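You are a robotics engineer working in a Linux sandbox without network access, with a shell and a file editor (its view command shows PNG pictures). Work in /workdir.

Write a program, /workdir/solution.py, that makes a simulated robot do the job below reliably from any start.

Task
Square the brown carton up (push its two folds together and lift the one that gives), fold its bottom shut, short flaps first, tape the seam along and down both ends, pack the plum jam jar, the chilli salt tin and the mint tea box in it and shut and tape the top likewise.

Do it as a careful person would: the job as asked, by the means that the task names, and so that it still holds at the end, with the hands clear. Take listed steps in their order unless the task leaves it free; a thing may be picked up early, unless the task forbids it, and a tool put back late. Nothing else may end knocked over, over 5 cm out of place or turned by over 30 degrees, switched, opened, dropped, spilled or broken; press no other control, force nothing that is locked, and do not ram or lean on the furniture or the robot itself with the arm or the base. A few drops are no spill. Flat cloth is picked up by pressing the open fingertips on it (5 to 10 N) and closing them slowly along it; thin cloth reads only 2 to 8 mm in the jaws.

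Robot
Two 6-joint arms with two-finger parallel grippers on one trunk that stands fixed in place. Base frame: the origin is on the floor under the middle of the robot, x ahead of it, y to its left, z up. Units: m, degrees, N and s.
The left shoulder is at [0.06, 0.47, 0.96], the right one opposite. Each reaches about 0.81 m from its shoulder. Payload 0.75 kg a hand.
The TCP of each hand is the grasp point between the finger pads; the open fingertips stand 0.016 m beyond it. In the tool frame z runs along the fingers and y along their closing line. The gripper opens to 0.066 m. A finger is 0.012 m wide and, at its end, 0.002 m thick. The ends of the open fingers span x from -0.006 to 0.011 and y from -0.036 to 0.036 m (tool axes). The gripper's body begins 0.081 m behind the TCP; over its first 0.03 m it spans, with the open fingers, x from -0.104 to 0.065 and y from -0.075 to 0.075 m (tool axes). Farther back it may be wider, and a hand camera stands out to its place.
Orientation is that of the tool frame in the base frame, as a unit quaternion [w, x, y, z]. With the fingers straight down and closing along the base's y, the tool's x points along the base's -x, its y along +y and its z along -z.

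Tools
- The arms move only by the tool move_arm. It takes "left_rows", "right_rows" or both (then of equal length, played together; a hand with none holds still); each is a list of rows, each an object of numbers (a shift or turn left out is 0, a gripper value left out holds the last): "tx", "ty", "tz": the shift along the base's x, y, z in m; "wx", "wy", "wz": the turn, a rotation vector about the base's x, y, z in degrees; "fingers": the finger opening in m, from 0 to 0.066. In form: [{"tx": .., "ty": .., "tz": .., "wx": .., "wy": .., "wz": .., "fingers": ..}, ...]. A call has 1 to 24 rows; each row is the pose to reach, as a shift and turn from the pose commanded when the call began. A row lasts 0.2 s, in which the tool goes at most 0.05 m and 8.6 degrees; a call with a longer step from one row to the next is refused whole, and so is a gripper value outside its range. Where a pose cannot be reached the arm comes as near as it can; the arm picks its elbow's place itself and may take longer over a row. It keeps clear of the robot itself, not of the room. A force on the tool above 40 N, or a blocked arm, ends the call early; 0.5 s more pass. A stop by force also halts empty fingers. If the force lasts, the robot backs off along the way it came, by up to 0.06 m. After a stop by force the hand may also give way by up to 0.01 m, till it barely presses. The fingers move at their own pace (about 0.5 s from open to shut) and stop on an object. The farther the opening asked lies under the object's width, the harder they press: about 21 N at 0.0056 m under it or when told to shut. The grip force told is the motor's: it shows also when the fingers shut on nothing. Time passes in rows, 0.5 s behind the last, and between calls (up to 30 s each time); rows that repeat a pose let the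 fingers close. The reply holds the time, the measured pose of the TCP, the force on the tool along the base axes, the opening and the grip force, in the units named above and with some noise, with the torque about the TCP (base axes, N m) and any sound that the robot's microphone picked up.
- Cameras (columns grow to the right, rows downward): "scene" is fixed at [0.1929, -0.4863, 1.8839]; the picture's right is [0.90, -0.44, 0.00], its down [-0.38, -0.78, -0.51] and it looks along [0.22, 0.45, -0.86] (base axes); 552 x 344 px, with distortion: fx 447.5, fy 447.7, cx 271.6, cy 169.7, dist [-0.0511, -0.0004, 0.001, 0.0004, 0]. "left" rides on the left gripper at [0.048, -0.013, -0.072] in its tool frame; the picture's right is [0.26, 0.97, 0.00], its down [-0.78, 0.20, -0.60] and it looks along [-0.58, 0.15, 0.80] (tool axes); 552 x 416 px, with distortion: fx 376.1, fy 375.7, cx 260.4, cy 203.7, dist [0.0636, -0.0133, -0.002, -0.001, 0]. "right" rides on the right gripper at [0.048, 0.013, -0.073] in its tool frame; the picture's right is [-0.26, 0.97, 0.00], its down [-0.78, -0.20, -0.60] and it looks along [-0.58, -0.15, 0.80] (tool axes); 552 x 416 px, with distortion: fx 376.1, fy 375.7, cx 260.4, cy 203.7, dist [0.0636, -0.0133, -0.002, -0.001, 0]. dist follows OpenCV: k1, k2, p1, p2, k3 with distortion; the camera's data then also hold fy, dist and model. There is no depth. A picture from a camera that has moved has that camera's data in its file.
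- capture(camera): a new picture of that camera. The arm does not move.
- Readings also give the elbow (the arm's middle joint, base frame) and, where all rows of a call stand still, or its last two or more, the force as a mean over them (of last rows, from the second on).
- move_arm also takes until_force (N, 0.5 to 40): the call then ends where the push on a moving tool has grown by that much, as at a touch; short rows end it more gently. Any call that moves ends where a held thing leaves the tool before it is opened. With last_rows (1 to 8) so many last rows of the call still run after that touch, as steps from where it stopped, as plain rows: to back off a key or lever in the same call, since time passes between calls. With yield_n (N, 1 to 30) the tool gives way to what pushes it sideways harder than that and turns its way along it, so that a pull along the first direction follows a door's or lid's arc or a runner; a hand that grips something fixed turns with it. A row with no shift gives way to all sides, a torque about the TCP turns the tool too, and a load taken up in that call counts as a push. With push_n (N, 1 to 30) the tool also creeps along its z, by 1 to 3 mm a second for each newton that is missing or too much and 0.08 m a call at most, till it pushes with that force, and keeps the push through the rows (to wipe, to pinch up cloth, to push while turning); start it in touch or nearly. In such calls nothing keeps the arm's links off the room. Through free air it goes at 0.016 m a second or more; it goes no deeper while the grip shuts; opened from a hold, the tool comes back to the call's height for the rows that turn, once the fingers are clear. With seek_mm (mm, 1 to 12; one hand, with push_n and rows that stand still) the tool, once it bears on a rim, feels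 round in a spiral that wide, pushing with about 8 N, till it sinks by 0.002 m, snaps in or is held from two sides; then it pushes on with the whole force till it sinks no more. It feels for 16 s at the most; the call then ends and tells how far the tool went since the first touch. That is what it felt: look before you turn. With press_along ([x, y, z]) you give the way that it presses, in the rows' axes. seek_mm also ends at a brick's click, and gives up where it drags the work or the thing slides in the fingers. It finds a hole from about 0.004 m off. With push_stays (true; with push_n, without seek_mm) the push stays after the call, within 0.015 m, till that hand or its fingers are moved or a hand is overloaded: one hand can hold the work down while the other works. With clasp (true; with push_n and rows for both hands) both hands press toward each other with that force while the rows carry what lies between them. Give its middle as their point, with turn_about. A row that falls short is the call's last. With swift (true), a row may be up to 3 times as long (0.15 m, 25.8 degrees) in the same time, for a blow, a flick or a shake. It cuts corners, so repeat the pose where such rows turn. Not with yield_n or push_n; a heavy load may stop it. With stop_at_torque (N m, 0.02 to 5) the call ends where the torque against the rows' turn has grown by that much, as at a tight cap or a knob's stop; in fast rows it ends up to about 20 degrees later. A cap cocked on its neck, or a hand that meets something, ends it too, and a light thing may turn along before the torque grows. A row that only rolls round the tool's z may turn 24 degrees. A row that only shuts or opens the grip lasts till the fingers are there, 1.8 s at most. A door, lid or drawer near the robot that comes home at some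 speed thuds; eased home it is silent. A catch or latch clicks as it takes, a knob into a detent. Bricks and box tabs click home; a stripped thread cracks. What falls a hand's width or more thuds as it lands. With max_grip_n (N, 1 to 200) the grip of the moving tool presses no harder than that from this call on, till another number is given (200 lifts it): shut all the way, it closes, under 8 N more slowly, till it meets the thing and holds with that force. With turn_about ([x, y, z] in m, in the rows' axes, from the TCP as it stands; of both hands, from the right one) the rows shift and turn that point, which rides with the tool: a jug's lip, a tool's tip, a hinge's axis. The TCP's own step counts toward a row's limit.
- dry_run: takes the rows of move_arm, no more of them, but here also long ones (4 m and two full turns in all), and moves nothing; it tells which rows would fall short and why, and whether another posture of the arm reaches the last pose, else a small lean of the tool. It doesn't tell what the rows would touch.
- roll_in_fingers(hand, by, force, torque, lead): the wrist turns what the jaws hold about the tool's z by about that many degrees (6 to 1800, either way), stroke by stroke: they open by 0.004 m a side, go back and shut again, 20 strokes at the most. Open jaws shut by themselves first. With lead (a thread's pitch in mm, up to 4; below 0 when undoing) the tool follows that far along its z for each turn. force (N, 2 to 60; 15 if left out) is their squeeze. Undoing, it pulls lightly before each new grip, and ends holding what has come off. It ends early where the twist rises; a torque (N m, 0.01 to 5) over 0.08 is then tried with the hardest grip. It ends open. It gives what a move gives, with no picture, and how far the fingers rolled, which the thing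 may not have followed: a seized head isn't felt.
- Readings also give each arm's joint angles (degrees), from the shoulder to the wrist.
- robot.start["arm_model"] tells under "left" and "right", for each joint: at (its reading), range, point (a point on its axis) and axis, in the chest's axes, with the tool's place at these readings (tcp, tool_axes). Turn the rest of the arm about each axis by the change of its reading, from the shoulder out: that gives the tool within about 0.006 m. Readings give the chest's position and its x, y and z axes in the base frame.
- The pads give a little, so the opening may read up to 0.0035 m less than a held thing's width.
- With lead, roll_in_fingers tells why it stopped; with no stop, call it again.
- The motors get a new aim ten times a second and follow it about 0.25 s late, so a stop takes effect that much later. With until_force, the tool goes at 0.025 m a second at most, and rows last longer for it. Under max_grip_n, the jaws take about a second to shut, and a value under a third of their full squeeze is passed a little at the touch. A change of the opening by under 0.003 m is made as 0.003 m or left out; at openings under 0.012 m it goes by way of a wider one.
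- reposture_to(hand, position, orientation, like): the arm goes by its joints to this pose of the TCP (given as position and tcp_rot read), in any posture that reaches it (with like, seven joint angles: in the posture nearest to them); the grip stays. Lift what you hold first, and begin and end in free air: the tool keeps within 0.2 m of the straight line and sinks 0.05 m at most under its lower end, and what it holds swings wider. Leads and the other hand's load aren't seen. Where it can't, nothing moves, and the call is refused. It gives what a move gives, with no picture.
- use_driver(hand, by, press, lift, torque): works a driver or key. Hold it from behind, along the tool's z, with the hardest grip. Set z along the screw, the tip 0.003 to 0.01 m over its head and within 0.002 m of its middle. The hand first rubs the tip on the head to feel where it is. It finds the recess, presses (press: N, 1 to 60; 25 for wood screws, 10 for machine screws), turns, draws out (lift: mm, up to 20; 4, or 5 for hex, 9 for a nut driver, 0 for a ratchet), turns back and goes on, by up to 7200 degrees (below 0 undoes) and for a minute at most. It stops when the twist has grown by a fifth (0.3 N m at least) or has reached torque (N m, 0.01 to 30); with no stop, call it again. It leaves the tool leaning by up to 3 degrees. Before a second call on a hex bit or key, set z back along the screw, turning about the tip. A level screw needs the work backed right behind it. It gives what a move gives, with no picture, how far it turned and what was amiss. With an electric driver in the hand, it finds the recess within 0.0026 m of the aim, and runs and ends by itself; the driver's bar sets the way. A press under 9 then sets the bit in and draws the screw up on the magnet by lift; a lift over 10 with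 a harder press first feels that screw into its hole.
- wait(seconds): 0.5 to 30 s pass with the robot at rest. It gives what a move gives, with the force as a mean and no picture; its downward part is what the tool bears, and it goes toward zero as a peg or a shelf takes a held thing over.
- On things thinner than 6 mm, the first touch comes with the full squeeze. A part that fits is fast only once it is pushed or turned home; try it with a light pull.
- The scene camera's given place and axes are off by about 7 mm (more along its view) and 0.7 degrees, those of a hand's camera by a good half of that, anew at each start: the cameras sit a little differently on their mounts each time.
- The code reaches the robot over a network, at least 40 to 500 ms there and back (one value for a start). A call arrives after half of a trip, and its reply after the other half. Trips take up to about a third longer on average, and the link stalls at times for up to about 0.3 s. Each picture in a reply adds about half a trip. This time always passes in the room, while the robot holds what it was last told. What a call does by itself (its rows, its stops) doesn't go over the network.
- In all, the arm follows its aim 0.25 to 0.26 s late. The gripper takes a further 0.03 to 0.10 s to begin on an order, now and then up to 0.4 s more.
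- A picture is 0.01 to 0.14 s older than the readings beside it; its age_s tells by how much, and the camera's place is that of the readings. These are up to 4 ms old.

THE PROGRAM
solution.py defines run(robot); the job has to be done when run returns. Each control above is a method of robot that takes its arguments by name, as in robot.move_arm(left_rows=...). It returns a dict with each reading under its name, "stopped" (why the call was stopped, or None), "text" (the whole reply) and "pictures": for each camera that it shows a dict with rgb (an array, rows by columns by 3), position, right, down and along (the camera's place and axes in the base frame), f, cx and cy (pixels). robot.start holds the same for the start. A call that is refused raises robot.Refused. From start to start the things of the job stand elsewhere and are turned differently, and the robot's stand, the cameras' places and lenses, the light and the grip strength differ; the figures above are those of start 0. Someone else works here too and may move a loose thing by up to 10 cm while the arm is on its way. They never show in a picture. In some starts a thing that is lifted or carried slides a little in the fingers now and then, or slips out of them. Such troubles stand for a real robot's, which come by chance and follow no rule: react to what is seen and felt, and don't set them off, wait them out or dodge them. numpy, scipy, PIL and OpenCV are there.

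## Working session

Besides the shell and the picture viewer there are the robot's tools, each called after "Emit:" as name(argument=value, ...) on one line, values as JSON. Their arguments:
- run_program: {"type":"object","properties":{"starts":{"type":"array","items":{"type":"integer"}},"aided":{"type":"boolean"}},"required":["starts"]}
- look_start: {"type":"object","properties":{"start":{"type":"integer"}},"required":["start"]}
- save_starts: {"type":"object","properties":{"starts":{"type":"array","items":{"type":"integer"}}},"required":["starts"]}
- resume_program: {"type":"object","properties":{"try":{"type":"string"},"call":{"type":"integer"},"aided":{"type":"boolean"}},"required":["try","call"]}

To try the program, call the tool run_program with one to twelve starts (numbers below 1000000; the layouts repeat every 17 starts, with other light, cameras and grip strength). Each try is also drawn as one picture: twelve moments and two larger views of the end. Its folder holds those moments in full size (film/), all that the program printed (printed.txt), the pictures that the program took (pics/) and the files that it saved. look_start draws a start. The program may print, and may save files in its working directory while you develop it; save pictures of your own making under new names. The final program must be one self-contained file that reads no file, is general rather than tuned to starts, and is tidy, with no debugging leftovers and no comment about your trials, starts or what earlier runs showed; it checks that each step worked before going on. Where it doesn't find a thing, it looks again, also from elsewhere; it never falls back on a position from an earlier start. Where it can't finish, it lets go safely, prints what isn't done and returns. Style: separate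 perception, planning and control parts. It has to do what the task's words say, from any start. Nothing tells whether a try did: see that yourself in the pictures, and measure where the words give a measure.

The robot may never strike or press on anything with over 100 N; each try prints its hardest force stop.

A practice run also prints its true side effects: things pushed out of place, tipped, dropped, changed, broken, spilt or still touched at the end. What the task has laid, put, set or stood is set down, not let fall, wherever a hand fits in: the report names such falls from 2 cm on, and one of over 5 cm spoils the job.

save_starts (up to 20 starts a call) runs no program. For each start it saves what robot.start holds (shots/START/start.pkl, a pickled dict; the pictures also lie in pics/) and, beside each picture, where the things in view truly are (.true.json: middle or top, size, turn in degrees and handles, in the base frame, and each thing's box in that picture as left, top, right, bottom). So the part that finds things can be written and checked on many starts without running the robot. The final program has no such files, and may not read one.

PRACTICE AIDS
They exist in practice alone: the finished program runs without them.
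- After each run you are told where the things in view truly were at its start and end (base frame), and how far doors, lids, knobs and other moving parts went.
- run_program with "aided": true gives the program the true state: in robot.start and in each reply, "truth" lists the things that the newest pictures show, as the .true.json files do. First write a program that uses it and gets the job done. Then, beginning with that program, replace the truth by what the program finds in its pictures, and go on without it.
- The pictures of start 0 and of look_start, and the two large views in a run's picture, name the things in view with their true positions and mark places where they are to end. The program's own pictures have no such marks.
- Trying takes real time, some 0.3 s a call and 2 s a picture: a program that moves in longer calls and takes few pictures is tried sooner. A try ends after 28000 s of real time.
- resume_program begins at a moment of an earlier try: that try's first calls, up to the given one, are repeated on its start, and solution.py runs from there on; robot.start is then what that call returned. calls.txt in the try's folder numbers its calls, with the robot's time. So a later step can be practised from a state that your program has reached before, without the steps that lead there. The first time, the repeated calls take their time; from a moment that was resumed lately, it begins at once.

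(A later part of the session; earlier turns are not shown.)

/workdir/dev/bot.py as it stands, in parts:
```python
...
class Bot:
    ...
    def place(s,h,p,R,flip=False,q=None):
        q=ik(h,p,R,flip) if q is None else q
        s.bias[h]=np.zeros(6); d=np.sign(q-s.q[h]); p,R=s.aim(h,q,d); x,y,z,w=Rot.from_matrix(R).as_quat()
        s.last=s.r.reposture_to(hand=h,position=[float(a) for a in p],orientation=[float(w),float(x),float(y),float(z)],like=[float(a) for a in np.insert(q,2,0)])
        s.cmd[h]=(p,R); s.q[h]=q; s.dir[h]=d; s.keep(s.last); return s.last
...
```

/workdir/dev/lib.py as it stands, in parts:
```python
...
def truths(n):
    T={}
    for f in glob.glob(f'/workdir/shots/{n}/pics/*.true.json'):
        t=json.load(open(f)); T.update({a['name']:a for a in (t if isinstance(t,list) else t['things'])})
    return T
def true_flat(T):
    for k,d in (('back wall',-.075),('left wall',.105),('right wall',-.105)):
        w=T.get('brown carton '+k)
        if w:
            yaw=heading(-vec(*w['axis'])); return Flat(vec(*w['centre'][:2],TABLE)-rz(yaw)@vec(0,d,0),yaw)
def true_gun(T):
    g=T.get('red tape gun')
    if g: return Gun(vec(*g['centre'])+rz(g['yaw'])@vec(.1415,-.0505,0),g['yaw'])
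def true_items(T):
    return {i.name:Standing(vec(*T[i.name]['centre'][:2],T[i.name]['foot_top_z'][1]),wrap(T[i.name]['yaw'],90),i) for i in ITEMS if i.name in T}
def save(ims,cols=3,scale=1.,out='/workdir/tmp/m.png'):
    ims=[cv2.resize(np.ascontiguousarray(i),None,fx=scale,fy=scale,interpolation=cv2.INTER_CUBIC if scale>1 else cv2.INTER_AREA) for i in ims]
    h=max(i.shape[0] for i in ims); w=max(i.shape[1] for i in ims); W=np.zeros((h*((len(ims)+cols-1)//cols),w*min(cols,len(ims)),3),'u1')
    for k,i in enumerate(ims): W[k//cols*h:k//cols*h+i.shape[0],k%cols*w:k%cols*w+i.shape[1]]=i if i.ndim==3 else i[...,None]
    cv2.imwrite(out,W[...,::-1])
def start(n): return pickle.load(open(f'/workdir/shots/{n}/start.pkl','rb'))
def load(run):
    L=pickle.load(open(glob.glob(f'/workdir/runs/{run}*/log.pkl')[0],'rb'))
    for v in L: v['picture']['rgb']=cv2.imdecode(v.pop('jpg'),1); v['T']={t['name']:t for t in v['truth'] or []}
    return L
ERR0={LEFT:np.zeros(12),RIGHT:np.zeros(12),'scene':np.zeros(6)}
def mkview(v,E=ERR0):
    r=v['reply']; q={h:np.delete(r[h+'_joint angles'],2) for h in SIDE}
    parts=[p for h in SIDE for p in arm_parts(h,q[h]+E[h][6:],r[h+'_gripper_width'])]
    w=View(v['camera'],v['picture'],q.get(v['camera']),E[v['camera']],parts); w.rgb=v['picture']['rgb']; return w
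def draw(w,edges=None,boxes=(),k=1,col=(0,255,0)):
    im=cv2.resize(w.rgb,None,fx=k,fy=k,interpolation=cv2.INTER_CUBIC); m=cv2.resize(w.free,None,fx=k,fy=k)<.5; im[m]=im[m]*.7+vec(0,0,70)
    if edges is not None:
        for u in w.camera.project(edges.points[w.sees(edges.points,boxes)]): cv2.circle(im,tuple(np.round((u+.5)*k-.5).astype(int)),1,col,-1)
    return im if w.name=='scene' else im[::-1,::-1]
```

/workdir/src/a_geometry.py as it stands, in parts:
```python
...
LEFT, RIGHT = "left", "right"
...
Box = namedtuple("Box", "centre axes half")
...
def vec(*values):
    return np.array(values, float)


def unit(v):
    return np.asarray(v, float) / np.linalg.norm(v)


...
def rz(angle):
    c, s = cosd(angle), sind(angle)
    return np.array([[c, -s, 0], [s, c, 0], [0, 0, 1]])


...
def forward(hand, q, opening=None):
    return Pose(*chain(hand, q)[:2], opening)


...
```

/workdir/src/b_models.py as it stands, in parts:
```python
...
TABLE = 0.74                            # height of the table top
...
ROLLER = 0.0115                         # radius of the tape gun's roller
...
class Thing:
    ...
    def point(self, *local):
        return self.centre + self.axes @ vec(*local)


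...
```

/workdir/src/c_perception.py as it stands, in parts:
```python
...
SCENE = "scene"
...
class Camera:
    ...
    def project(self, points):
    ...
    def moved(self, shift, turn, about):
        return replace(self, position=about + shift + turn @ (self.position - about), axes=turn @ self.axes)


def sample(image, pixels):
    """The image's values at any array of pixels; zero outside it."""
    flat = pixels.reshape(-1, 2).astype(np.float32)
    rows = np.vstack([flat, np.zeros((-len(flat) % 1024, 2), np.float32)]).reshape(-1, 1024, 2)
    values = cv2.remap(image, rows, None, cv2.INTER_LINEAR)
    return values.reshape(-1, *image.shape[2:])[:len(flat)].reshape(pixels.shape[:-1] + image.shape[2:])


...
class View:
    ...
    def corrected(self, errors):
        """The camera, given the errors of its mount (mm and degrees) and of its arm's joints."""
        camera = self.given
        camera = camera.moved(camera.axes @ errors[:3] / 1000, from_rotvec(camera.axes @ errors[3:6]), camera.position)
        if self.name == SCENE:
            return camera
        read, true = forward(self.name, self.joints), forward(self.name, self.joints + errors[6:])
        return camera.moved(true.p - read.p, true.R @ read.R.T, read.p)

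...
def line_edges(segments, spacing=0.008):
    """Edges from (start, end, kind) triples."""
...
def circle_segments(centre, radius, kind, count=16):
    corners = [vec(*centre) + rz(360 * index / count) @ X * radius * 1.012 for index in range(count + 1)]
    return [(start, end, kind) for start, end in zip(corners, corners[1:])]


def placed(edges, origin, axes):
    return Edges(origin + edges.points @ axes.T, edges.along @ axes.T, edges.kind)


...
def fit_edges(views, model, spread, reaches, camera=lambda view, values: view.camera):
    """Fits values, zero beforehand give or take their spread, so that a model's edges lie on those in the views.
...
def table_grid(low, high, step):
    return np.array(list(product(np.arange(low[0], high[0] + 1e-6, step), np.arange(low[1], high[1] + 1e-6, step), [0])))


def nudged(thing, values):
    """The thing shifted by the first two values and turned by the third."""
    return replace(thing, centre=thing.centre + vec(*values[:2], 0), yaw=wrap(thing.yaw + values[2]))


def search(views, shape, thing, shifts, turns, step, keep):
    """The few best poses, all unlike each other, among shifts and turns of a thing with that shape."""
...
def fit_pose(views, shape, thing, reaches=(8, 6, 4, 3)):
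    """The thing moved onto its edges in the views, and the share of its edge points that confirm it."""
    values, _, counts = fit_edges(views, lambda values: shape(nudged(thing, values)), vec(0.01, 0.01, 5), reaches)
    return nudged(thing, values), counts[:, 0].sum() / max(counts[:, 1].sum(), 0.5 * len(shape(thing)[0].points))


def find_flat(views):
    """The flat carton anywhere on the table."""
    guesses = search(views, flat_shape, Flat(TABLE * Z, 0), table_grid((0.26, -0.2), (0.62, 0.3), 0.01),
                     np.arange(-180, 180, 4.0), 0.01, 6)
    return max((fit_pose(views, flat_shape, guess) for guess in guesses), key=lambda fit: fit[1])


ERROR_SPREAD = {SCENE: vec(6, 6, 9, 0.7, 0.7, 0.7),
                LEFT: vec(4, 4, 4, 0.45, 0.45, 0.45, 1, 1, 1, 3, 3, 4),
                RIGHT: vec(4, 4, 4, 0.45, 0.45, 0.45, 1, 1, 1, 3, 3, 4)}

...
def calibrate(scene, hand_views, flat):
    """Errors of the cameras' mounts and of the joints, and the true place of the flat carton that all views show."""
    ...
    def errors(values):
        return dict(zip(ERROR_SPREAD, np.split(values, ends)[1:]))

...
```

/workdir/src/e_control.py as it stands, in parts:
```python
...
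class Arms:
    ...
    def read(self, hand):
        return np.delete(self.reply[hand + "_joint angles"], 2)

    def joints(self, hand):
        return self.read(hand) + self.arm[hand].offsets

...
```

```bash
cd /workdir; ls runs/061_start9 runs/061_start9/pics runs/045_start9/pics | head -60; cat dev/load.py; cat runs/044_start9/printed.txt runs/045_start9/printed.txt | cut -c1-160
```

```text
runs/045_start9/pics:
176_scene.json
176_scene.png
178_scene.json
178_scene.png
181_scene.json
181_scene.png
183_scene.json
183_scene.png
185_scene.json
185_scene.png
188_scene.json
188_scene.png
190_scene.json
190_scene.png
192_scene.json
192_scene.png
194_scene.json
194_scene.png
196_scene.json
196_scene.png
208_scene.json
208_scene.png
212_scene.json
212_scene.png
214_left.json
214_left.png
216_right.json
216_right.png

runs/061_start9:
calls.txt
film
film.png
log.pkl
pics
printed.txt
solution.py

runs/061_start9/pics:
455_scene.json
455_scene.png
456_left.json
456_left.png
457_scene.json
457_scene.png
469_scene.json
469_scene.png
473_scene.json
473_scene.png
475_left.json
475_left.png
import sys,pickle,glob,os
exec(open('/workdir/dev/kin.py').read()); exec(open('/workdir/dev/vis.py').read())
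np.set_printoptions(precision=3,suppress=True,linewidth=200)
def load(run):
    run=glob.glob(f'/workdir/runs/{run}*')[0]
    L=pickle.load(open(f'{run}/log.pkl','rb')); files=sorted(glob.glob(f'{run}/pics/*.png')); files=[f for f in files if not os.path.basename(f).startswith('000')]
    views=[];k=0; last=L[0]
    n=sum(len(r['pics']) for r in L[1:]); files=files[len(files)-n:]
    for r in L[1:]:
        if 't' in r: last=r
        for c,p in r['pics'].items():
            assert c in files[k]; views.append(dict(p,cam=c,file=files[k],r=last,truth=r.get('truth'),rgb=cv2.imread(files[k])[...,::-1].copy())); k+=1
    return L,views
def save(ims,cols=3,scale=1.,out='/workdir/tmp/m.png'):
    ims=[cv2.resize(np.ascontiguousarray(i),None,fx=scale,fy=scale,interpolation=cv2.INTER_CUBIC if scale>1 else cv2.INTER_AREA) for i in ims]
    h=max(i.shape[0] for i in ims); w=max(i.shape[1] for i in ims); W=np.zeros((h*((len(ims)+cols-1)//cols),w*min(cols,len(ims)),3),'u1')
    for k,i in enumerate(ims): W[k//cols*h:k//cols*h+i.shape[0],k%cols*w:k%cols*w+i.shape[1]]=i if i.ndim==3 else i[...,None]
    cv2.imwrite(out,W[...,::-1])
DQ9={'left':V(0.43,0.39,-0.44,-2.41,0.92,-4.7),'right':V(0.69,-0.02,-0.01,-2.63,1.1,0.12)}
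def truecam(v,dq=DQ9):
    h=v['cam']; c=Cam(v)
    if h=='scene': return c
    q=q6(v['r'],h); p,R=fk(h,q+dq[h]); p0,R0=fk(h,q); pt=V(*v['r'][h+'_position']); D=R@R0.T
    return Cam(v,p-p0+pt+D@(c.p-pt),D@c.R)
def ortho(v,cam,z,x0,x1,y0,y1,res=.0005,grid=.02):
    X,Y=np.meshgrid(np.arange(x1,x0,-res),np.arange(y1,y0,-res),indexing='ij')
    o=sample(v['rgb'],cam.project(np.stack([X,Y,0*X+z],-1))).copy()
    for x in np.arange(np.ceil(x0/grid)*grid,x1,grid):
        r=int(round((x1-x)/res)); o[r,::4]=(0,255,255); cv2.putText(o,'%.2f'%x,(0,r),0,.35,(0,0,255))
    for y in np.arange(np.ceil(y0/grid)*grid,y1,grid):
        r=min(int(round((y1-y)/res)),o.shape[1]-1); o[::4,r]=(0,255,255); cv2.putText(o,'%.2f'%y,(r,10),0,.35,(0,0,255))
    return o
def drawflat(v,cam,O,A):
    im=v['rgb'].copy()
    def seg(a,b,c=(0,255,0)):
        P=O+np.linspace(a,b,30)@A.T; uv=cam.project(P); ok=((P-cam.p)@cam.R[:,2])>.03
        for u in uv[ok]: cv2.circle(im,tuple(np.round(u).astype(int)),1,c,-1)
    z=.751
    for x in (-.1235,-.0485,.0485,.1235): seg(V(x,-.255,z),V(x,-.045,z))
    for x in (-.1195,-.0445,.0445,.1195): seg(V(x,-.045,z),V(x,.105,.746))
    for y,zz in ((-.255,z),(-.045,z),(.105,.746)): seg(V(-.12,y,zz),V(.12,y,zz))
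    return im[::-1,::-1] if v['cam']!='scene' else im
import json
def truths(n):
    T={}
    for f in glob.glob(f'/workdir/shots/{n}/pics/*.true.json'):
        t=json.load(open(f)); T.update({a['name']:a for a in (t if isinstance(t,list) else t['things'])})
    return T
def flatpose(T):
    for k,d in (('back wall',-.15),('left wall',.03),('right wall',-.18)):
        w=T.get('brown carton '+k)
        if w:
            yaw=np.degrees(np.arctan2(-w['axis'][1],-w['axis'][0])); return V(*w['centre'][:2],0)-Rz(yaw)@V(0,d,0),yaw
corner 213.1 roller [-112.   14.] n 5/3 lean 0 F [-5.  4. -8.] w 22.0 b:87 f:90 l:90 r:92 [0.32, 0.088, 0.864]
over 215.9 roller [-106.   19.] n 1/1 lean 1 F [ 7. -4. -1.] w 22.0 b:87 f:90 l:90 r:92 [0.32, 0.088, 0.864]
down 218.1 roller [-103.   11.] n -2/-1 lean 0 F [ 5. -3.  5.] w 21.8 b:90 f:90 l:90 r:92 [0.32, 0.088, 0.864]
top 220.5 roller [-88.  11.] n -5/-4 lean 0 F [ 5. -3.  6.] w 21.8 b:90 f:90 l:90 r:92 [0.32, 0.088, 0.864]
   ! 223.3 ['heard: rip']
top 223.3 roller [-53.  11.] n -4/-4 lean 0 F [ 3. -3.  6.] w 21.8 b:90 f:90 l:90 r:92 [0.32, 0.088, 0.864]
free 227.3 roller [-54.  11.] n -4/-4 lean 1 F [ 4. -3.  6.] w 21.8 b:90 f:90 l:90 r:92 [0.32, 0.088, 0.864]
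   ! 233.3 ['heard: rip, rip']
top 233.3 roller [-10.  11.] n -4/-2 lean 9 F [ 3. -2.  6.] w 21.8 b:90 f:90 r:92 [0.32, 0.088, 0.864]
   ! 237.3 ['heard: rip']
top 237.3 roller [32. 11.] n -2/0 lean 23 F [-3. -1.  5.] w 22.0 b:90 f:90 l:90 r:92 [0.32, 0.088, 0.864]
   ! 241.5 ['heard: rip, rip']
top 241.5 roller [79. 11.] n -1/1 lean 38 F [-3. -3.  1.] w 22.0 b:90 f:90 l:90 r:92 [0.32, 0.088, 0.864]
hold 246.5 roller [78. 11.] n -1/1 lean 38 F [-3. -2.  0.] w 22.0 b:90 f:90 l:90 r:92 [0.32, 0.088, 0.864]
end 249.3 roller [88. 12.] n -0/1 lean 43 F [-4. -3.  0.] w 22.0 b:90 f:90 l:90 r:92 [0.32, 0.088, 0.864]
over 256.4 roller [115.   5.] n 4/2 lean 62 F [-4. -3. -5.] w 21.8 b:90 f:90 l:90 r:92 [0.32, 0.088, 0.864]
   ! 258.4 ['heard: rip']
press 258.4 roller [114.   6.] n 3/3 lean 60 F [ 5.  9. -2.] w 22.0 b:90 f:90 l:90 r:92 [0.32, 0.088, 0.864]
wall 261.2 roller [116.   2.] n 3/5 lean 66 F [ 2. 12. 10.] w 22.1 b:90 f:90 l:90 r:92 [0.316, 0.091, 0.864]
away 263.6 roller [147. -36.] n 0/8 lean 61 F [-5. -5. -4.] w 22.0 b:90 f:90 l:90 r:92 [0.318, 0.09, 0.864]
away 266.0 roller [175. -37.] n -1/8 lean 60 F [-5. -6. -5.] w 22.0 b:90 f:90 l:90 r:92 [0.318, 0.09, 0.864]
   ! 268.4 ['heard: snap']
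away 268.4 roller [205. -37.] n -1/8 lean 60 F [-5. -7. -4.] w 22.0 b:90 f:90 l:90 r:92 [0.318, 0.09, 0.864]
   ! 251.9 ['heard: rip']
end 251.9 roller [126.  -2.] n -1/0 lean 44 F [-4. -2. -6.] w 21.8 read [ -8. 129.  -1.] [0.32, 0.088, 0.864]
over 257.1 roller [129.   6.] n 6/4 lean 63 F [-4. -3. -4.] w 21.8 read [  5. 134.   5.] [0.32, 0.088, 0.864]
settled 260.0 roller [133. -11.] n 3/2 lean 62 F [ 5.  4. -4.] w 21.8 read [ -1. 137. -10.] [0.32, 0.088, 0.864]
   ! 262.4 ['heard: rip']
press 262.4 roller [119. -19.] n 1/1 lean 60 F [ 5.  8. -4.] w 22.1 read [ -4. 118. -12.] [0.319, 0.087, 0.864]
wall 265.4 roller [120. -60.] n 0/1 lean 59 F [ 1.  4. -3.] w 22.3 read [ -5. 117. -51.] [0.319, 0.087, 0.864]
away 269.5 roller [162. -45.] n 2/1 lean 56 F [ 1.  0. -5.] w 22.3 read [ -3. 160. -37.] [0.319, 0.087, 0.864]
away 271.9 roller [175. -25.] n 3/1 lean 51 F [ 2.  3. -5.] w 22.3 read [ -2. 171. -19.] [0.319, 0.087, 0.864]
away 274.3 roller [187. -11.] n 2/2 lean 46 F [ 3.  4. -5.] w 22.3 read [ -2. 181.  -2.] [0.319, 0.087, 0.864]
away 276.7 roller [197.   9.] n 2/1 lean 43 F [ 0. -1. -7.] w 22.3 read [ -2. 192.  16.] [0.319, 0.087, 0.864]
   ! 279.3 ['heard: snap']
away 279.3 roller [209.  29.] n 2/1 lean 39 F [-6. -5. -8.] w 22.3 read [ -2. 203.  37.] [0.319, 0.087, 0.864]
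gun {'name': 'red tape gun', 'centre': [0.455, 0.348, 0.769], 'size': [0.307, 0.125, 0.058], 'yaw': 0.0, 'tilt': 0, 'foot_top_z': [0.74, 0.798], 'handles': [[0.
gun {'name': 'red tape gun', 'centre': [0.455, 0.348, 0.769], 'size': [0.307, 0.125, 0.058], 'yaw': 0.0, 'tilt': 0, 'foot_top_z': [0.74, 0.798], 'handles': [[0.
```

View /workdir/start0/pics/000_scene.png

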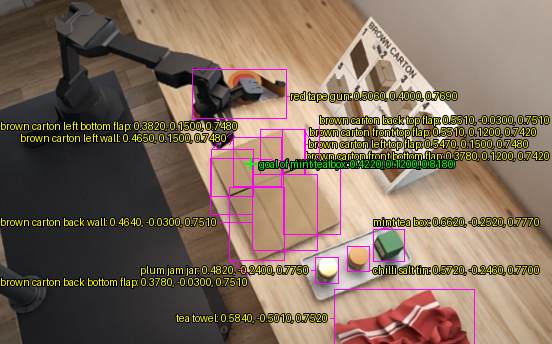

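```bash
cd /workdir; cat > /tmp/a.py <<'E'
exec(open('/workdir/dev/lib.py').read())
fs=['061_start9/pics/455_scene','061_start9/pics/456_left','061_start9/pics/475_left','061_start9/pics/473_scene','045_start9/pics/214_left','045_start9/pics/216_right']
ims=[cv2.imread(f'/workdir/runs/{f}.png')[...,::-1] for f in fs]
ims=[i if 'scene' in f else i[::-1,::-1] for i,f in zip(ims,fs)]
save(ims,3,1.0)
E
python3 /tmp/a.py
```

```text
(no output)
```

View /workdir/tmp/m.png

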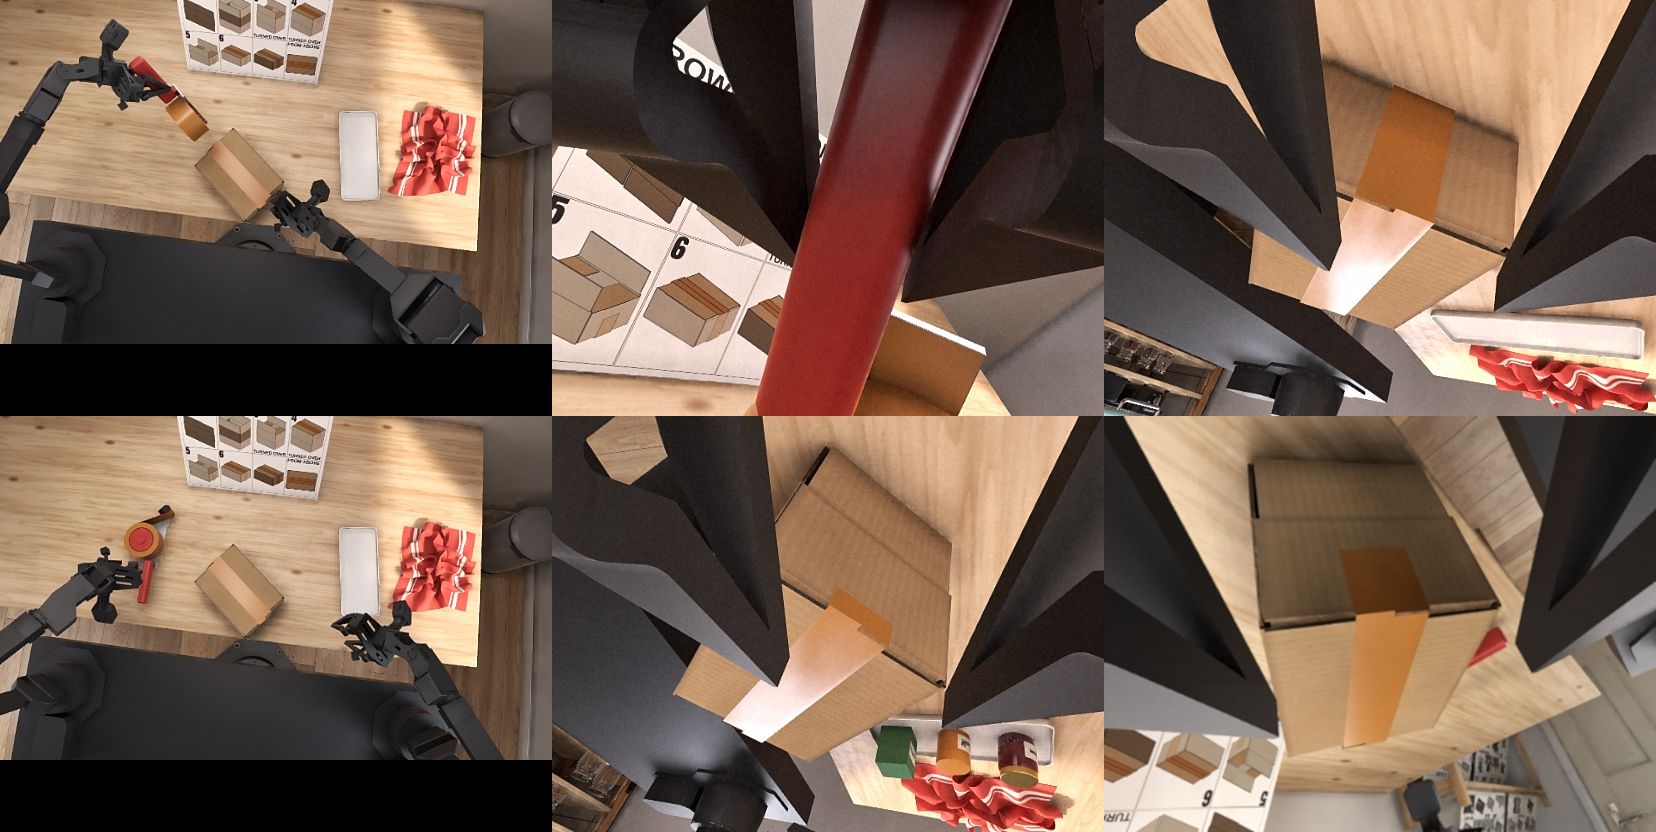

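```bash
cd /workdir; cat > /tmp/a.py <<'E'
exec(open('/workdir/dev/lib.py').read())
ims=[]
for n in (102,110):
    L=load(f'062_start{n}'); print([v['camera'][0] for v in L])
    ims+=[L[k]['picture']['rgb'][::-1,::-1] for k in (16,17,18,20)]
save(ims,4,.85)
E
python3 /tmp/a.py; cat dev/t4.py | head -40
```

```text
['s', 'l', 'l', 'l', 'l', 'l', 'l', 'l', 'r', 'r', 'r', 'r', 'r', 'r', 'r', 's', 'l', 'l', 'r', 'r', 'r', 's']
['s', 'l', 'l', 'l', 'l', 'l', 'l', 'l', 'r', 'r', 'r', 'r', 'r', 'r', 'r', 's', 'l', 'l', 'r', 'r', 'r', 's']
exec(open('/workdir/dev/lib.py').read())
np.set_printoptions(precision=2)
D=pickle.load(open('tmp/obs.pkl','rb'))
N=50
def cam(o,x,prev,mean):
    h,q,c=o[:3]; c=c.moved(c.axes@x[:3]/1e3,from_rotvec(c.axes@x[3:6]),c.position)
    dq=x[6:12]+sag(h,q)*vec(0,x[18],x[19],x[20],x[20],0)+x[26:32]*np.tanh((q-prev)/2)*.1+x[32:38]*(q-mean)/100+x[38:44]*np.sign(sag(h,q))*.1+x[44:50]*sind(2*(q-mean))*.1; a=forward(h,q); p,R,J,ax=chain(h,q+dq)
    p=p+(unit(J[2]-J[1])*x[21]+unit(J[3]-J[2])*x[22])/1e3
    c=c.moved(p-a.p,R@a.R.T,a.p); c=c.moved(x[12:15]/1e3,from_rotvec(x[15:18]),shoulder(h))
    return replace(c,focal=c.focal*(1+x[23]/100),middle=c.middle+x[24:26])
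S=[]
for r,O in D.items():
    E=pickle.load(open(f'tmp/E{r}.pkl','rb'))
    for h in SIDE:
        oo=[o for o in O if o[0]==h]; prev=[PARKED]+[o[1] for o in oo]; mean=np.mean(prev[1:],0)
        f=lambda x:np.concatenate([((cam(o,x,p,mean).project(o[3])-o[4])*o[5]).sum(1) for o,p in zip(oo,prev)])
        x0=np.r_[E[h],np.zeros(N-12)]; r0=f(x0); J=np.column_stack([(f(x0+.01*e)-r0)/.01 for e in np.eye(N)]); r0=r0-J@x0
        w=np.ones(len(r0))
        for it in range(5): x=-np.linalg.solve(J.T*w@J+np.eye(N)*.3,J.T*w@r0); w=1/(1+(r0+J@x)**2)
        S.append((J*np.sqrt(w)[:,None]/2,r0*np.sqrt(w)/2))
sig=np.r_[ERROR_SPREAD[LEFT],[3]*3,[.3]*3,[.5]*3,2,2,.5,2,2,[1]*6,[.7]*6,[1]*6,[2]*6]
groups={'none':[],'shift':[12,13,14],'shift+tilt':range(12,17),'grav':[18,19,20],'links':[21,22],'lens':[23,24,25],'backlash':range(26,32),'scale':range(32,38),'gsign':range(38,44),'ecc':range(44,50)}
def evid(own,shared):
    own=list(range(12))+list(own); shared=list(shared); n=len(own); M=len(S)*n+len(shared); H=np.eye(M); g=np.zeros(M); c=0
    for k,(J,r) in enumerate(S):
        A=(J*sig)[:,own+shared]; i=np.r_[k*n:k*n+n,M-len(shared):M]; H[np.ix_(i,i)]+=A.T@A; g[i]+=A.T@r; c+=r@r
    x=-np.linalg.solve(H,g); return (c+g@x+np.linalg.slogdet(H)[1]),x[M-len(shared):]*sig[shared],(x[:len(S)*n].reshape(len(S),n)*sig[own]).std(0)[12:]
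for k,g in groups.items():
    a=evid(g,[]); b=evid([],g); print('%-10s own %.0f shared %.0f'%(k,a[0],b[0]),b[1],a[2])
for k,g in groups.items():
    if 'shift' not in k: a=evid([12,13,14]+list(g),[]); b=evid([12,13,14],g); print('shift+%-10s own %.0f shared %.0f'%(k,a[0],b[0]),b[1],a[2])
```

View /workdir/tmp/m.png

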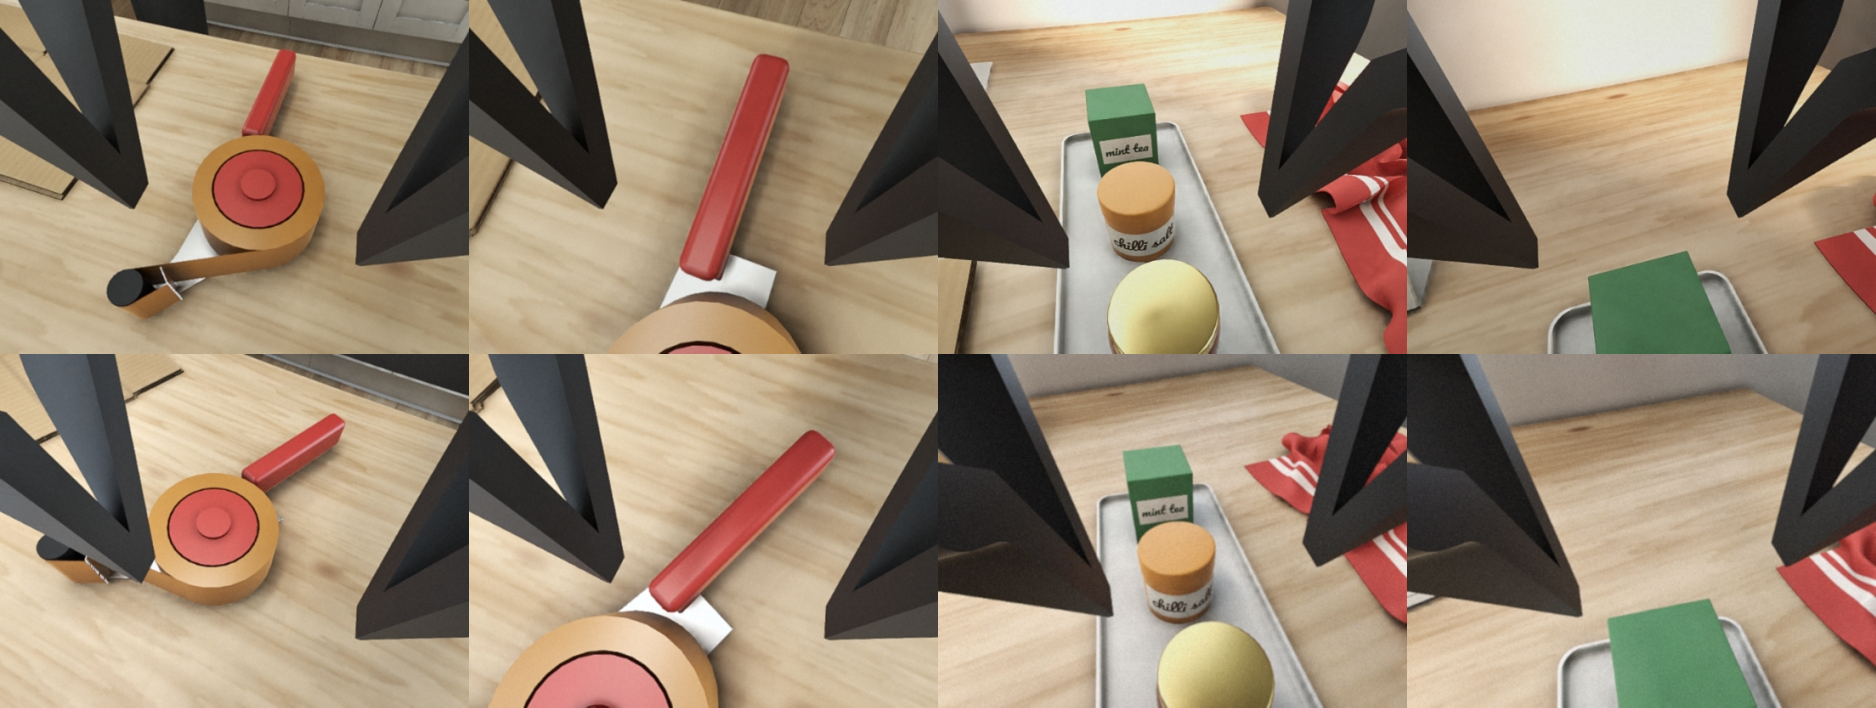

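```bash
cd /workdir; python3 - <<'E'
import re
p='src/c_perception.py'; s=open(p).read()
s=s.replace('''        """The camera, given the errors of its mount (mm and degrees) and of its arm's joints."""''','''        """The camera, given the errors (mm and degrees) of its mount and of its arm's joints and place."""''')
s=s.replace('''forward(self.name, self.joints + errors[6:])
        return camera.moved(true.p - read.p, true.R @ read.R.T, read.p)''','''forward(self.name, self.joints + errors[6:12])
        return camera.moved(true.p - read.p + errors[12:] / 1000, true.R @ read.R.T, read.p)''')
s=s.replace('''ERROR_SPREAD = {SCENE: vec(6, 6, 9, 0.7, 0.7, 0.7),
                LEFT: vec(4, 4, 4, 0.45, 0.45, 0.45, 1, 1, 1, 3, 3, 4),
                RIGHT: vec(4, 4, 4, 0.45, 0.45, 0.45, 1, 1, 1, 3, 3, 4)}''','''HAND_SPREAD = vec(4, 4, 4, 0.45, 0.45, 0.45, 1, 1, 1, 3, 3, 4, 2.5, 2.5, 1.5)
ERROR_SPREAD = {SCENE: vec(6, 6, 9, 0.7, 0.7, 0.7), LEFT: HAND_SPREAD, RIGHT: HAND_SPREAD}''')
open(p,'w').write(s)
p='dev/lib.py'; s=open(p).read()
s=s.replace("ERR0={LEFT:np.zeros(12),RIGHT:np.zeros(12)","ERR0={LEFT:np.zeros(15),RIGHT:np.zeros(15)").replace("q[h]+E[h][6:]","q[h]+E[h][6:12]")
open(p,'w').write(s)
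E
cat > dev/t5.py <<'E'
exec(open('/workdir/dev/lib.py').read())
np.set_printoptions(precision=1)
for n in (102,105,109,110,113,117):
    L=load(f'062_start{n}'); V=[mkview(v) for v in L[:15]]; flat,sh=find_flat(V[:1]); E,f=calibrate(V[0],V[1:],flat)
    T={}
    for v in L: T.update(v['T'])
    t=true_flat(T); print(n,(f.centre-t.centre)*1e3,'%.1f'%(f.yaw-t.yaw),E[LEFT][6:],E[RIGHT][6:])
    pickle.dump(E,open(f'tmp/E{n}.pkl','wb'))
E
python3 dev/t5.py
```

```text
102 [-3.2 -2.8  0. ] -0.4 [-0.2  0.1  0.2  1.   0.7  0.4 -0.4 -0.2  0.6] [ 0.5 -0.1  0.5 -2.6  1.1  1.8  0.5  0.6 -1.3]
105 [-0.9 -1.   0. ] 0.3 [-1.3 -0.1 -0.3  2.5  2.7 -5.4  1.3  0.1 -0.9] [ 1.4  0.5 -0.6 -3.6  0.   1.1 -1.4 -0.2 -0.9]
109 [-3.6  2.6  0. ] 0.0 [-1.4  0.   0.   2.7  1.8  1.4  0.2  2.4 -0.3] [-0.2 -0.1  0.   2.6 -0.7  2.5 -0.2 -2.7  0.8]
110 [ 4.8 -0.9  0. ] 0.1 [ 1.3  0.3 -0.  -4.2 -1.6 -1.4 -0.8 -1.8 -0.6] [ 0.5  0.  -0.  -2.7  0.2 -0.6  0.7  2.5 -1.4]
113 [-0.6  0.6  0. ] -0.4 [ 1.2  0.4 -0.4 -3.3  0.2 -2.1 -0.1 -2.5 -1.6] [-0.  -0.1  0.8 -1.1  0.3 -2.5  0.6  2.8 -0.3]
117 [-0.   3.2  0. ] 0.1 [-0.2  0.1 -0.1  0.3  0.3  1.9 -0.2  1.2 -0.7] [-0.9  0.  -0.2  3.2 -0.3  1.   0.7 -1.  -0.3]
```

```bash
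cd /workdir; cat > dev/t6.py <<'E'
exec(open('/workdir/dev/lib.py').read())
np.set_printoptions(precision=2)
def gun_edges(d):
    c=vec(-.1075+d[0],.0605+d[1],.024+d[2])
    seg=circle_segments(c,.052+d[3],STEP,24)+circle_segments(c,.038+d[4],DARK_LINE,24)+circle_segments(vec(0,0,.025+d[5]),ROLLER+d[6],STEP,8)
    x0,x1,y0,y1,z=-.293+d[7],-.172+d[8],.0235+d[9],.0435+d[10],.0155+d[11]
    for zz in (z,-z):
        seg+=[((x0+.006,y,zz),(x1-.006,y,zz),STEP) for y in (y0,y1)]
    seg+=[((x,y0+.003,z),(x,y1-.003,z),STEP) for x in (x0,x1)]
    return seg
ims=[];D=[]
for n in (102,105,109,110,113,117):
    L=load(f'062_start{n}'); E=pickle.load(open(f'tmp/E{n}.pkl','rb')); V=[mkview(L[k],E) for k in (0,15,16,17,21)]
    T={}
    for v in L: T.update(v['T'])
    g=true_gun(T)
    def shape(g,d=np.zeros(12)):
        S=gun_edges(d); e=line_edges(S,1.) 
        e=Edges(*map(np.array,zip(*[(vec(*a)+(vec(*b)-a)*(i+.5)/k,unit(vec(*b)-a),kind) for a,b,kind in S for k in [12 if np.linalg.norm(vec(*b)-a)>.05 else 2] for i in range(k)])))
        return placed(e,g.centre,g.axes),[Box(g.point(-.2325,.0335,0),g.axes,vec(.06,.0095,.015))]
    g1,sh=fit_pose(V,shape,g,(12,8,6,4))
    x,sg,c=fit_edges(V,lambda v:shape(nudged(g1,v),v[3:]),np.r_[.005,.005,2,[.003]*12],(8,6,4,4))
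    print(n,(g1.centre-g.centre)*1e3,'%.1f %.2f'%(g1.yaw-g.yaw,sh),x[3:]*1e3); D.append(x[3:])
    if n in(102,110): ims+=[draw(w,*shape(nudged(g1,x),x[3:])) for w in V[1:4]]
print(np.mean(D,0)*1e3); save(ims,3,1)
E
python3 dev/t6.py
```

```text
102 [-2.59 -4.93  0.  ] -0.8 0.71 [ 2.97 -0.63 -0.42  1.31 -1.93 -2.31  1.19 -0.35  0.8  -1.01  0.48 -3.13]
105 [-3.42 -1.98  0.  ] -0.1 0.73 [ 2.52 -0.17  1.27  1.44 -1.87 -0.3   1.35 -1.09  1.92 -0.21  1.27 -2.31]
109 [-2.88  0.79  0.  ] -0.4 0.67 [ 2.79 -0.96 -0.57  1.72 -1.37 -0.7   1.3  -1.49  4.46 -1.39  1.33 -4.41]
110 [ 6.1  -2.71  0.  ] -0.7 0.68 [ 0.76  0.   -0.72  1.78 -1.57  0.02  0.67 -0.91  5.8  -0.56  0.38 -2.31]
113 [ 0.51 -0.26  0.  ] 0.2 0.70 [ 2.58 -0.22 -1.1   1.42 -1.74 -2.01  1.06 -1.89  4.58  0.07 -0.13  0.03]
117 [1.4  2.56 0.  ] 0.2 0.71 [ 2.38 -0.46 -0.12  1.52 -1.75  0.43  0.91 -1.44  1.29 -0.36  1.07 -2.65]
[ 2.33 -0.41 -0.28  1.53 -1.7  -0.81  1.08 -1.19  3.14 -0.58  0.73 -2.46]
```

View /workdir/tmp/m.png

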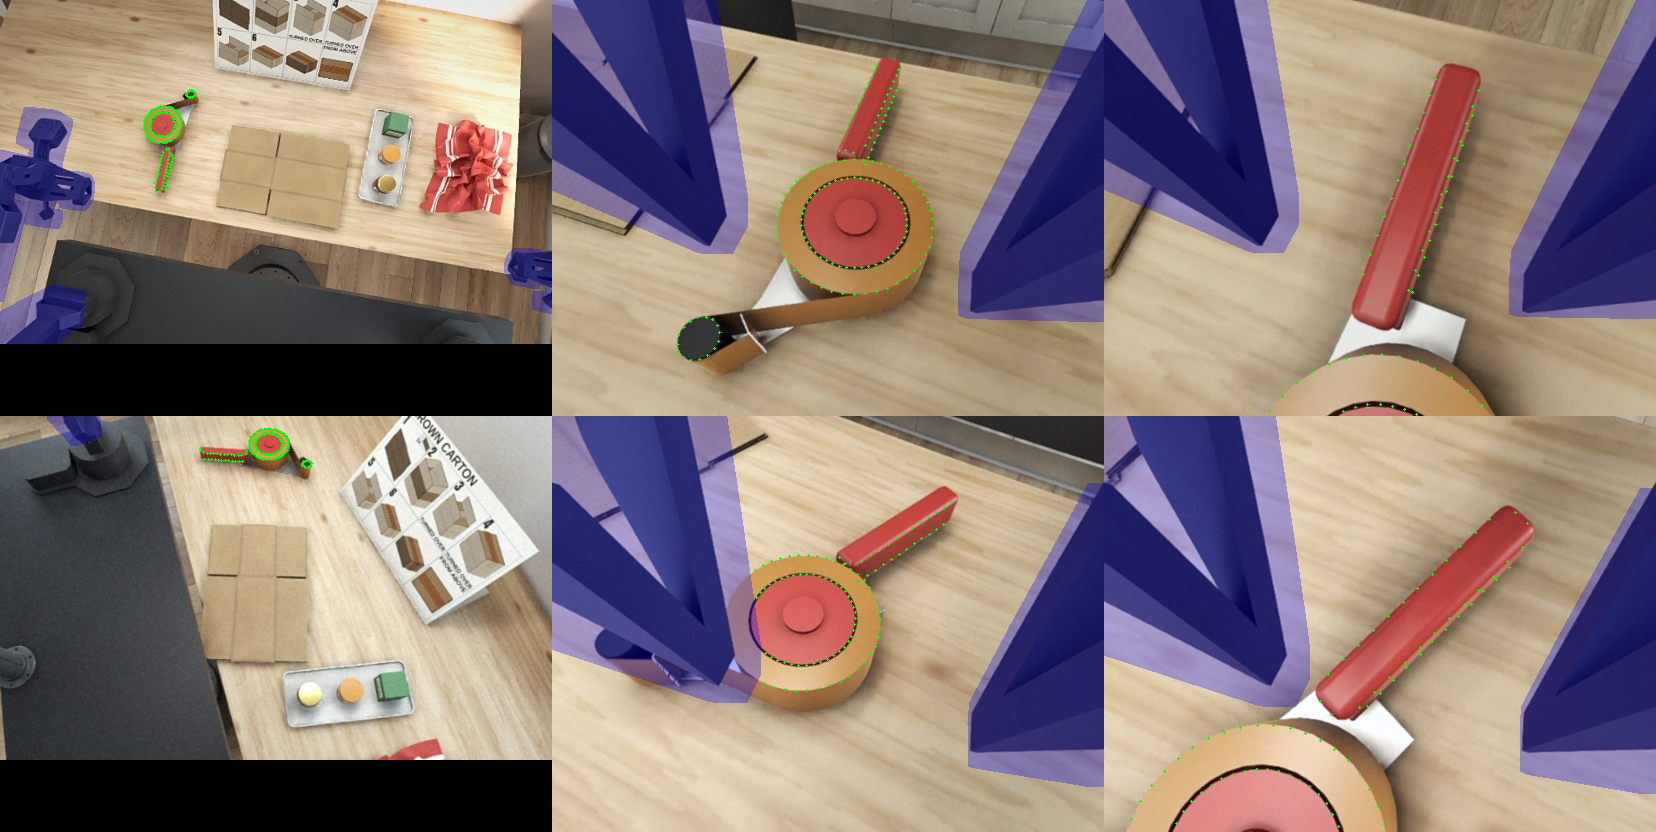

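```bash
cd /workdir; cat >> dev/lib.py <<'E'
def startview(n,cam='scene'):
    s=start(n); return mkview(dict(camera=cam,picture=s['pictures'][cam],reply=s))
RUNS62=(102,105,109,110,113,117)
def load62(n):
    L=load(f'062_start{n}'); E=pickle.load(open(f'/workdir/tmp/E{n}.pkl','rb')); T={}
    for v in L: T.update(v['T'])
    return L,E,T
E
cat > dev/t7.py <<'E'
exec(open('/workdir/dev/lib.py').read())
np.set_printoptions(precision=2)
def circ(it,d=np.zeros(2)):
    r=it.item.half+d[0]; c=vec(0,0,d[1])
    seg=[(c+rz(a)@vec(r,-r,0),c+rz(a)@vec(r,r,0),STEP) for a in (0,90,180,270)] if it.item.square else circle_segments(c,r,STEP,12)
    return placed(line_edges(seg,.0095 if it.item.square else 1),it.centre,it.axes),()
def chroma(w,P):
    c=sample(w.log,w.camera.project(P)); return np.stack([c[...,0]-c[...,1],c[...,1]-c[...,2],c.mean(-1)],-1)
disc=np.array([rz(a)@X*r for a in range(0,360,45) for r in (.007,.016)])
ims=[]
for n in list(range(17))+list(RUNS62):
    if n<17: w=startview(n); T=truths(n)
    else: L,E,T=load62(n); w=mkview(L[0],E)
    wood=np.median(chroma(w,table_grid((.3,-.4),(.6,.55),.02)+TABLE*Z),0); o=f'{n} wood {wood}'
    for name,it in true_items(T).items():
        g=search([w],circ,it,table_grid((-.03,-.03),(.03,.03),.003),np.array([0.]),.003,1)[0]; g,sh=fit_pose([w],circ,g,(4,4,3))
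        o+=f' {name[-3:]} {np.median(chroma(w,g.centre+disc),0)-wood} {sh:.1f}'
    print(o)
    u=w.camera.project(np.mean([i.centre for i in true_items(T).values()],0)).astype(int); ims.append(np.pad(w.rgb,((70,70),(70,70),(0,0)))[u[1]:u[1]+140,u[0]:u[0]+140])
    if n>17:
        V=[w]+[mkview(v,E) for v in L[18:21]]; o='     '
        for name,it in true_items(T).items():
            g,sh=fit_pose(V,circ,it,(20,12,8,6,4)); x,sg,c=fit_edges(V,lambda v:circ(nudged(g,v),v[3:]),vec(.003,.003,3,.002,.002),(6,4,4)); o+=f' {name[-3:]} {(nudged(g,x).centre-it.centre)[:2]*1e3} {x[3:]*1e3} {sh:.1f}'
        print(o)
save(ims,8,1.5)
E
python3 dev/t7.py
```

```text
0 wood [0.14 0.17 5.13] jar [-0.14 -0.09  0.43] 0.8 tin [0.1  0.17 0.1 ] 0.9 box [-0.49  0.1  -0.18] 0.7
1 wood [0.1  0.18 4.83] jar [-0.03  0.27  0.22] 0.9 tin [-0.12 -0.17 -0.53] 0.2 box [-0.5   0.12 -0.09] 0.3
2 wood [0.09 0.17 4.96] jar [0.02 0.34 0.07] 0.9 tin [-0.09 -0.14 -0.87] 0.0 box [-0.1  -0.15 -0.6 ] 0.0
3 wood [0.12 0.2  5.01] jar [ 0.02  0.31 -0.22] 0.8 tin [0.22 0.44 0.01] 0.9 box [-0.46  0.15 -0.19] 0.6
4 wood [0.08 0.21 4.99] jar [-0.05  0.2   0.28] 1.0 tin [0.19 0.4  0.01] 1.0 box [-0.5   0.14 -0.19] 0.9
5 wood [0.14 0.2  4.82] jar [-0.11 -0.15  0.4 ] 0.2 tin [0.17 0.3  0.12] 0.9 box [-0.48  0.15 -0.11] 0.5
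6 wood [0.12 0.2  4.82] jar [-0.12 -0.19 -0.61] 0.0 tin [ 0.22  0.34 -0.02] 0.4 box [-0.5   0.13 -0.18] 0.9
7 wood [0.18 0.19 4.84] jar [ 0.03  0.32 -0.2 ] 0.6 tin [0.21 0.5  0.04] 0.9 box [-0.49  0.12 -0.18] 0.9
8 wood [0.13 0.18 4.86] jar [-0.09 -0.13  0.17] 0.5 tin [ 0.22  0.37 -0.03] 0.9 box [-0.47  0.19 -0.25] 1.0
9 wood [0.17 0.21 4.97] jar [-0.02  0.13 -0.15] 0.7 tin [ 0.13  0.17 -0.24] 0.0 box [-0.26 -0.03 -0.27] 0.0
10 wood [0.13 0.19 5.08] jar [ 0.04  0.35 -0.2 ] 1.0 tin [-0.09 -0.12  0.18] 0.4 box [-0.1  -0.15 -0.76] 0.0
11 wood [0.16 0.21 5.16] jar [-0.02  0.25 -0.19] 0.8 tin [ 0.2   0.46 -0.14] 0.9 box [-0.51  0.13 -0.34] 0.8
12 wood [0.1  0.18 5.12] jar [-0.09  0.1   0.33] 0.7 tin [ 0.15  0.25 -0.06] 0.9 box [-0.44  0.12 -0.39] 0.8
13 wood [0.19 0.22 4.95] jar [-0.07  0.2   0.27] 0.9 tin [0.15 0.41 0.03] 1.0 box [-0.13 -0.16 -0.51] 0.2
14 wood [0.18 0.22 4.8 ] jar [-0.04  0.24  0.33] 0.8 tin [0.18 0.38 0.25] 0.9 box [-0.47  0.19  0.1 ] 0.7
15 wood [0.12 0.19 4.86] jar [-0.05  0.16  0.55] 0.9 tin [0.18 0.27 0.23] 1.0 box [-0.48  0.16 -0.13] 0.6
16 wood [0.17 0.21 4.94] jar [-0.09 -0.18 -0.75] 0.0 tin [-0.12 -0.16  0.25] 0.4 box [-0.5   0.12 -0.23] 0.0
102 wood [0.12 0.2  5.22] jar [ 0.01  0.3  -0.28] 0.6 tin [ 0.16  0.4  -0.12] 0.9 box [-0.47  0.12 -0.29] 0.9
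      jar [-6.8  -1.25] [-1.44 -0.06] 0.7 tin [-5.89 -1.97] [ 0.04 -1.31] 0.9 box [-5.35 -2.57] [-0.24 -2.35] 0.7
105 wood [0.21 0.27 5.12] jar [ 0.    0.29 -0.17] 0.8 tin [ 0.22  0.4  -0.18] 0.8 box [-0.51  0.14 -0.43] 0.8
      jar [-0.07 -1.58] [-1.86 -0.09] 0.7 tin [-0.27 -0.79] [ 0.15 -0.46] 0.9 box [-0.1  -0.54] [-0.28 -0.78] 0.8
109 wood [0.15 0.21 5.18] jar [-0.01  0.26 -0.15] 0.7 tin [ 0.17  0.38 -0.22] 1.0 box [-0.18 -0.11 -0.31] 0.7
      jar [-0.2   1.99] [-1.59  0.52] 0.7 tin [0.5  2.44] [0.18 0.28] 0.9 box [0.2  1.78] [-0.17  0.05] 1.0
110 wood [0.08 0.15 5.31] jar [-0.07  0.14  0.17] 0.7 tin [ 0.14  0.29 -0.09] 1.0 box [-0.45  0.13 -0.32] 0.9
      jar [ 3.08 -1.49] [-2.19 -0.01] 0.7 tin [ 2.49 -1.68] [ 0.04 -0.5 ] 1.0 box [ 2.89 -2.74] [-0.31 -1.44] 0.9
113 wood [0.13 0.21 5.02] jar [-0.01  0.28 -0.34] 0.8 tin [ 0.23  0.47 -0.21] 0.9 box [-0.53  0.14 -0.4 ] 0.7
      jar [-3.98 -1.77] [-1.51 -3.59] 0.4 tin [-4.71 -1.32] [ 0.02 -1.96] 0.7 box [-4.09 -1.11] [-0.57 -0.9 ] 0.7
117 wood [0.11 0.18 5.29] jar [-0.11 -0.08  0.24] 0.8 tin [ 0.13  0.25 -0.08] 0.9 box [-0.47  0.15 -0.37] 0.5
      jar [2.21 3.39] [-1.64 -0.64] 0.6 tin [1.37 3.37] [0.07 0.14] 0.9 box [1.53 3.1 ] [-0.26  0.01] 0.8
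```

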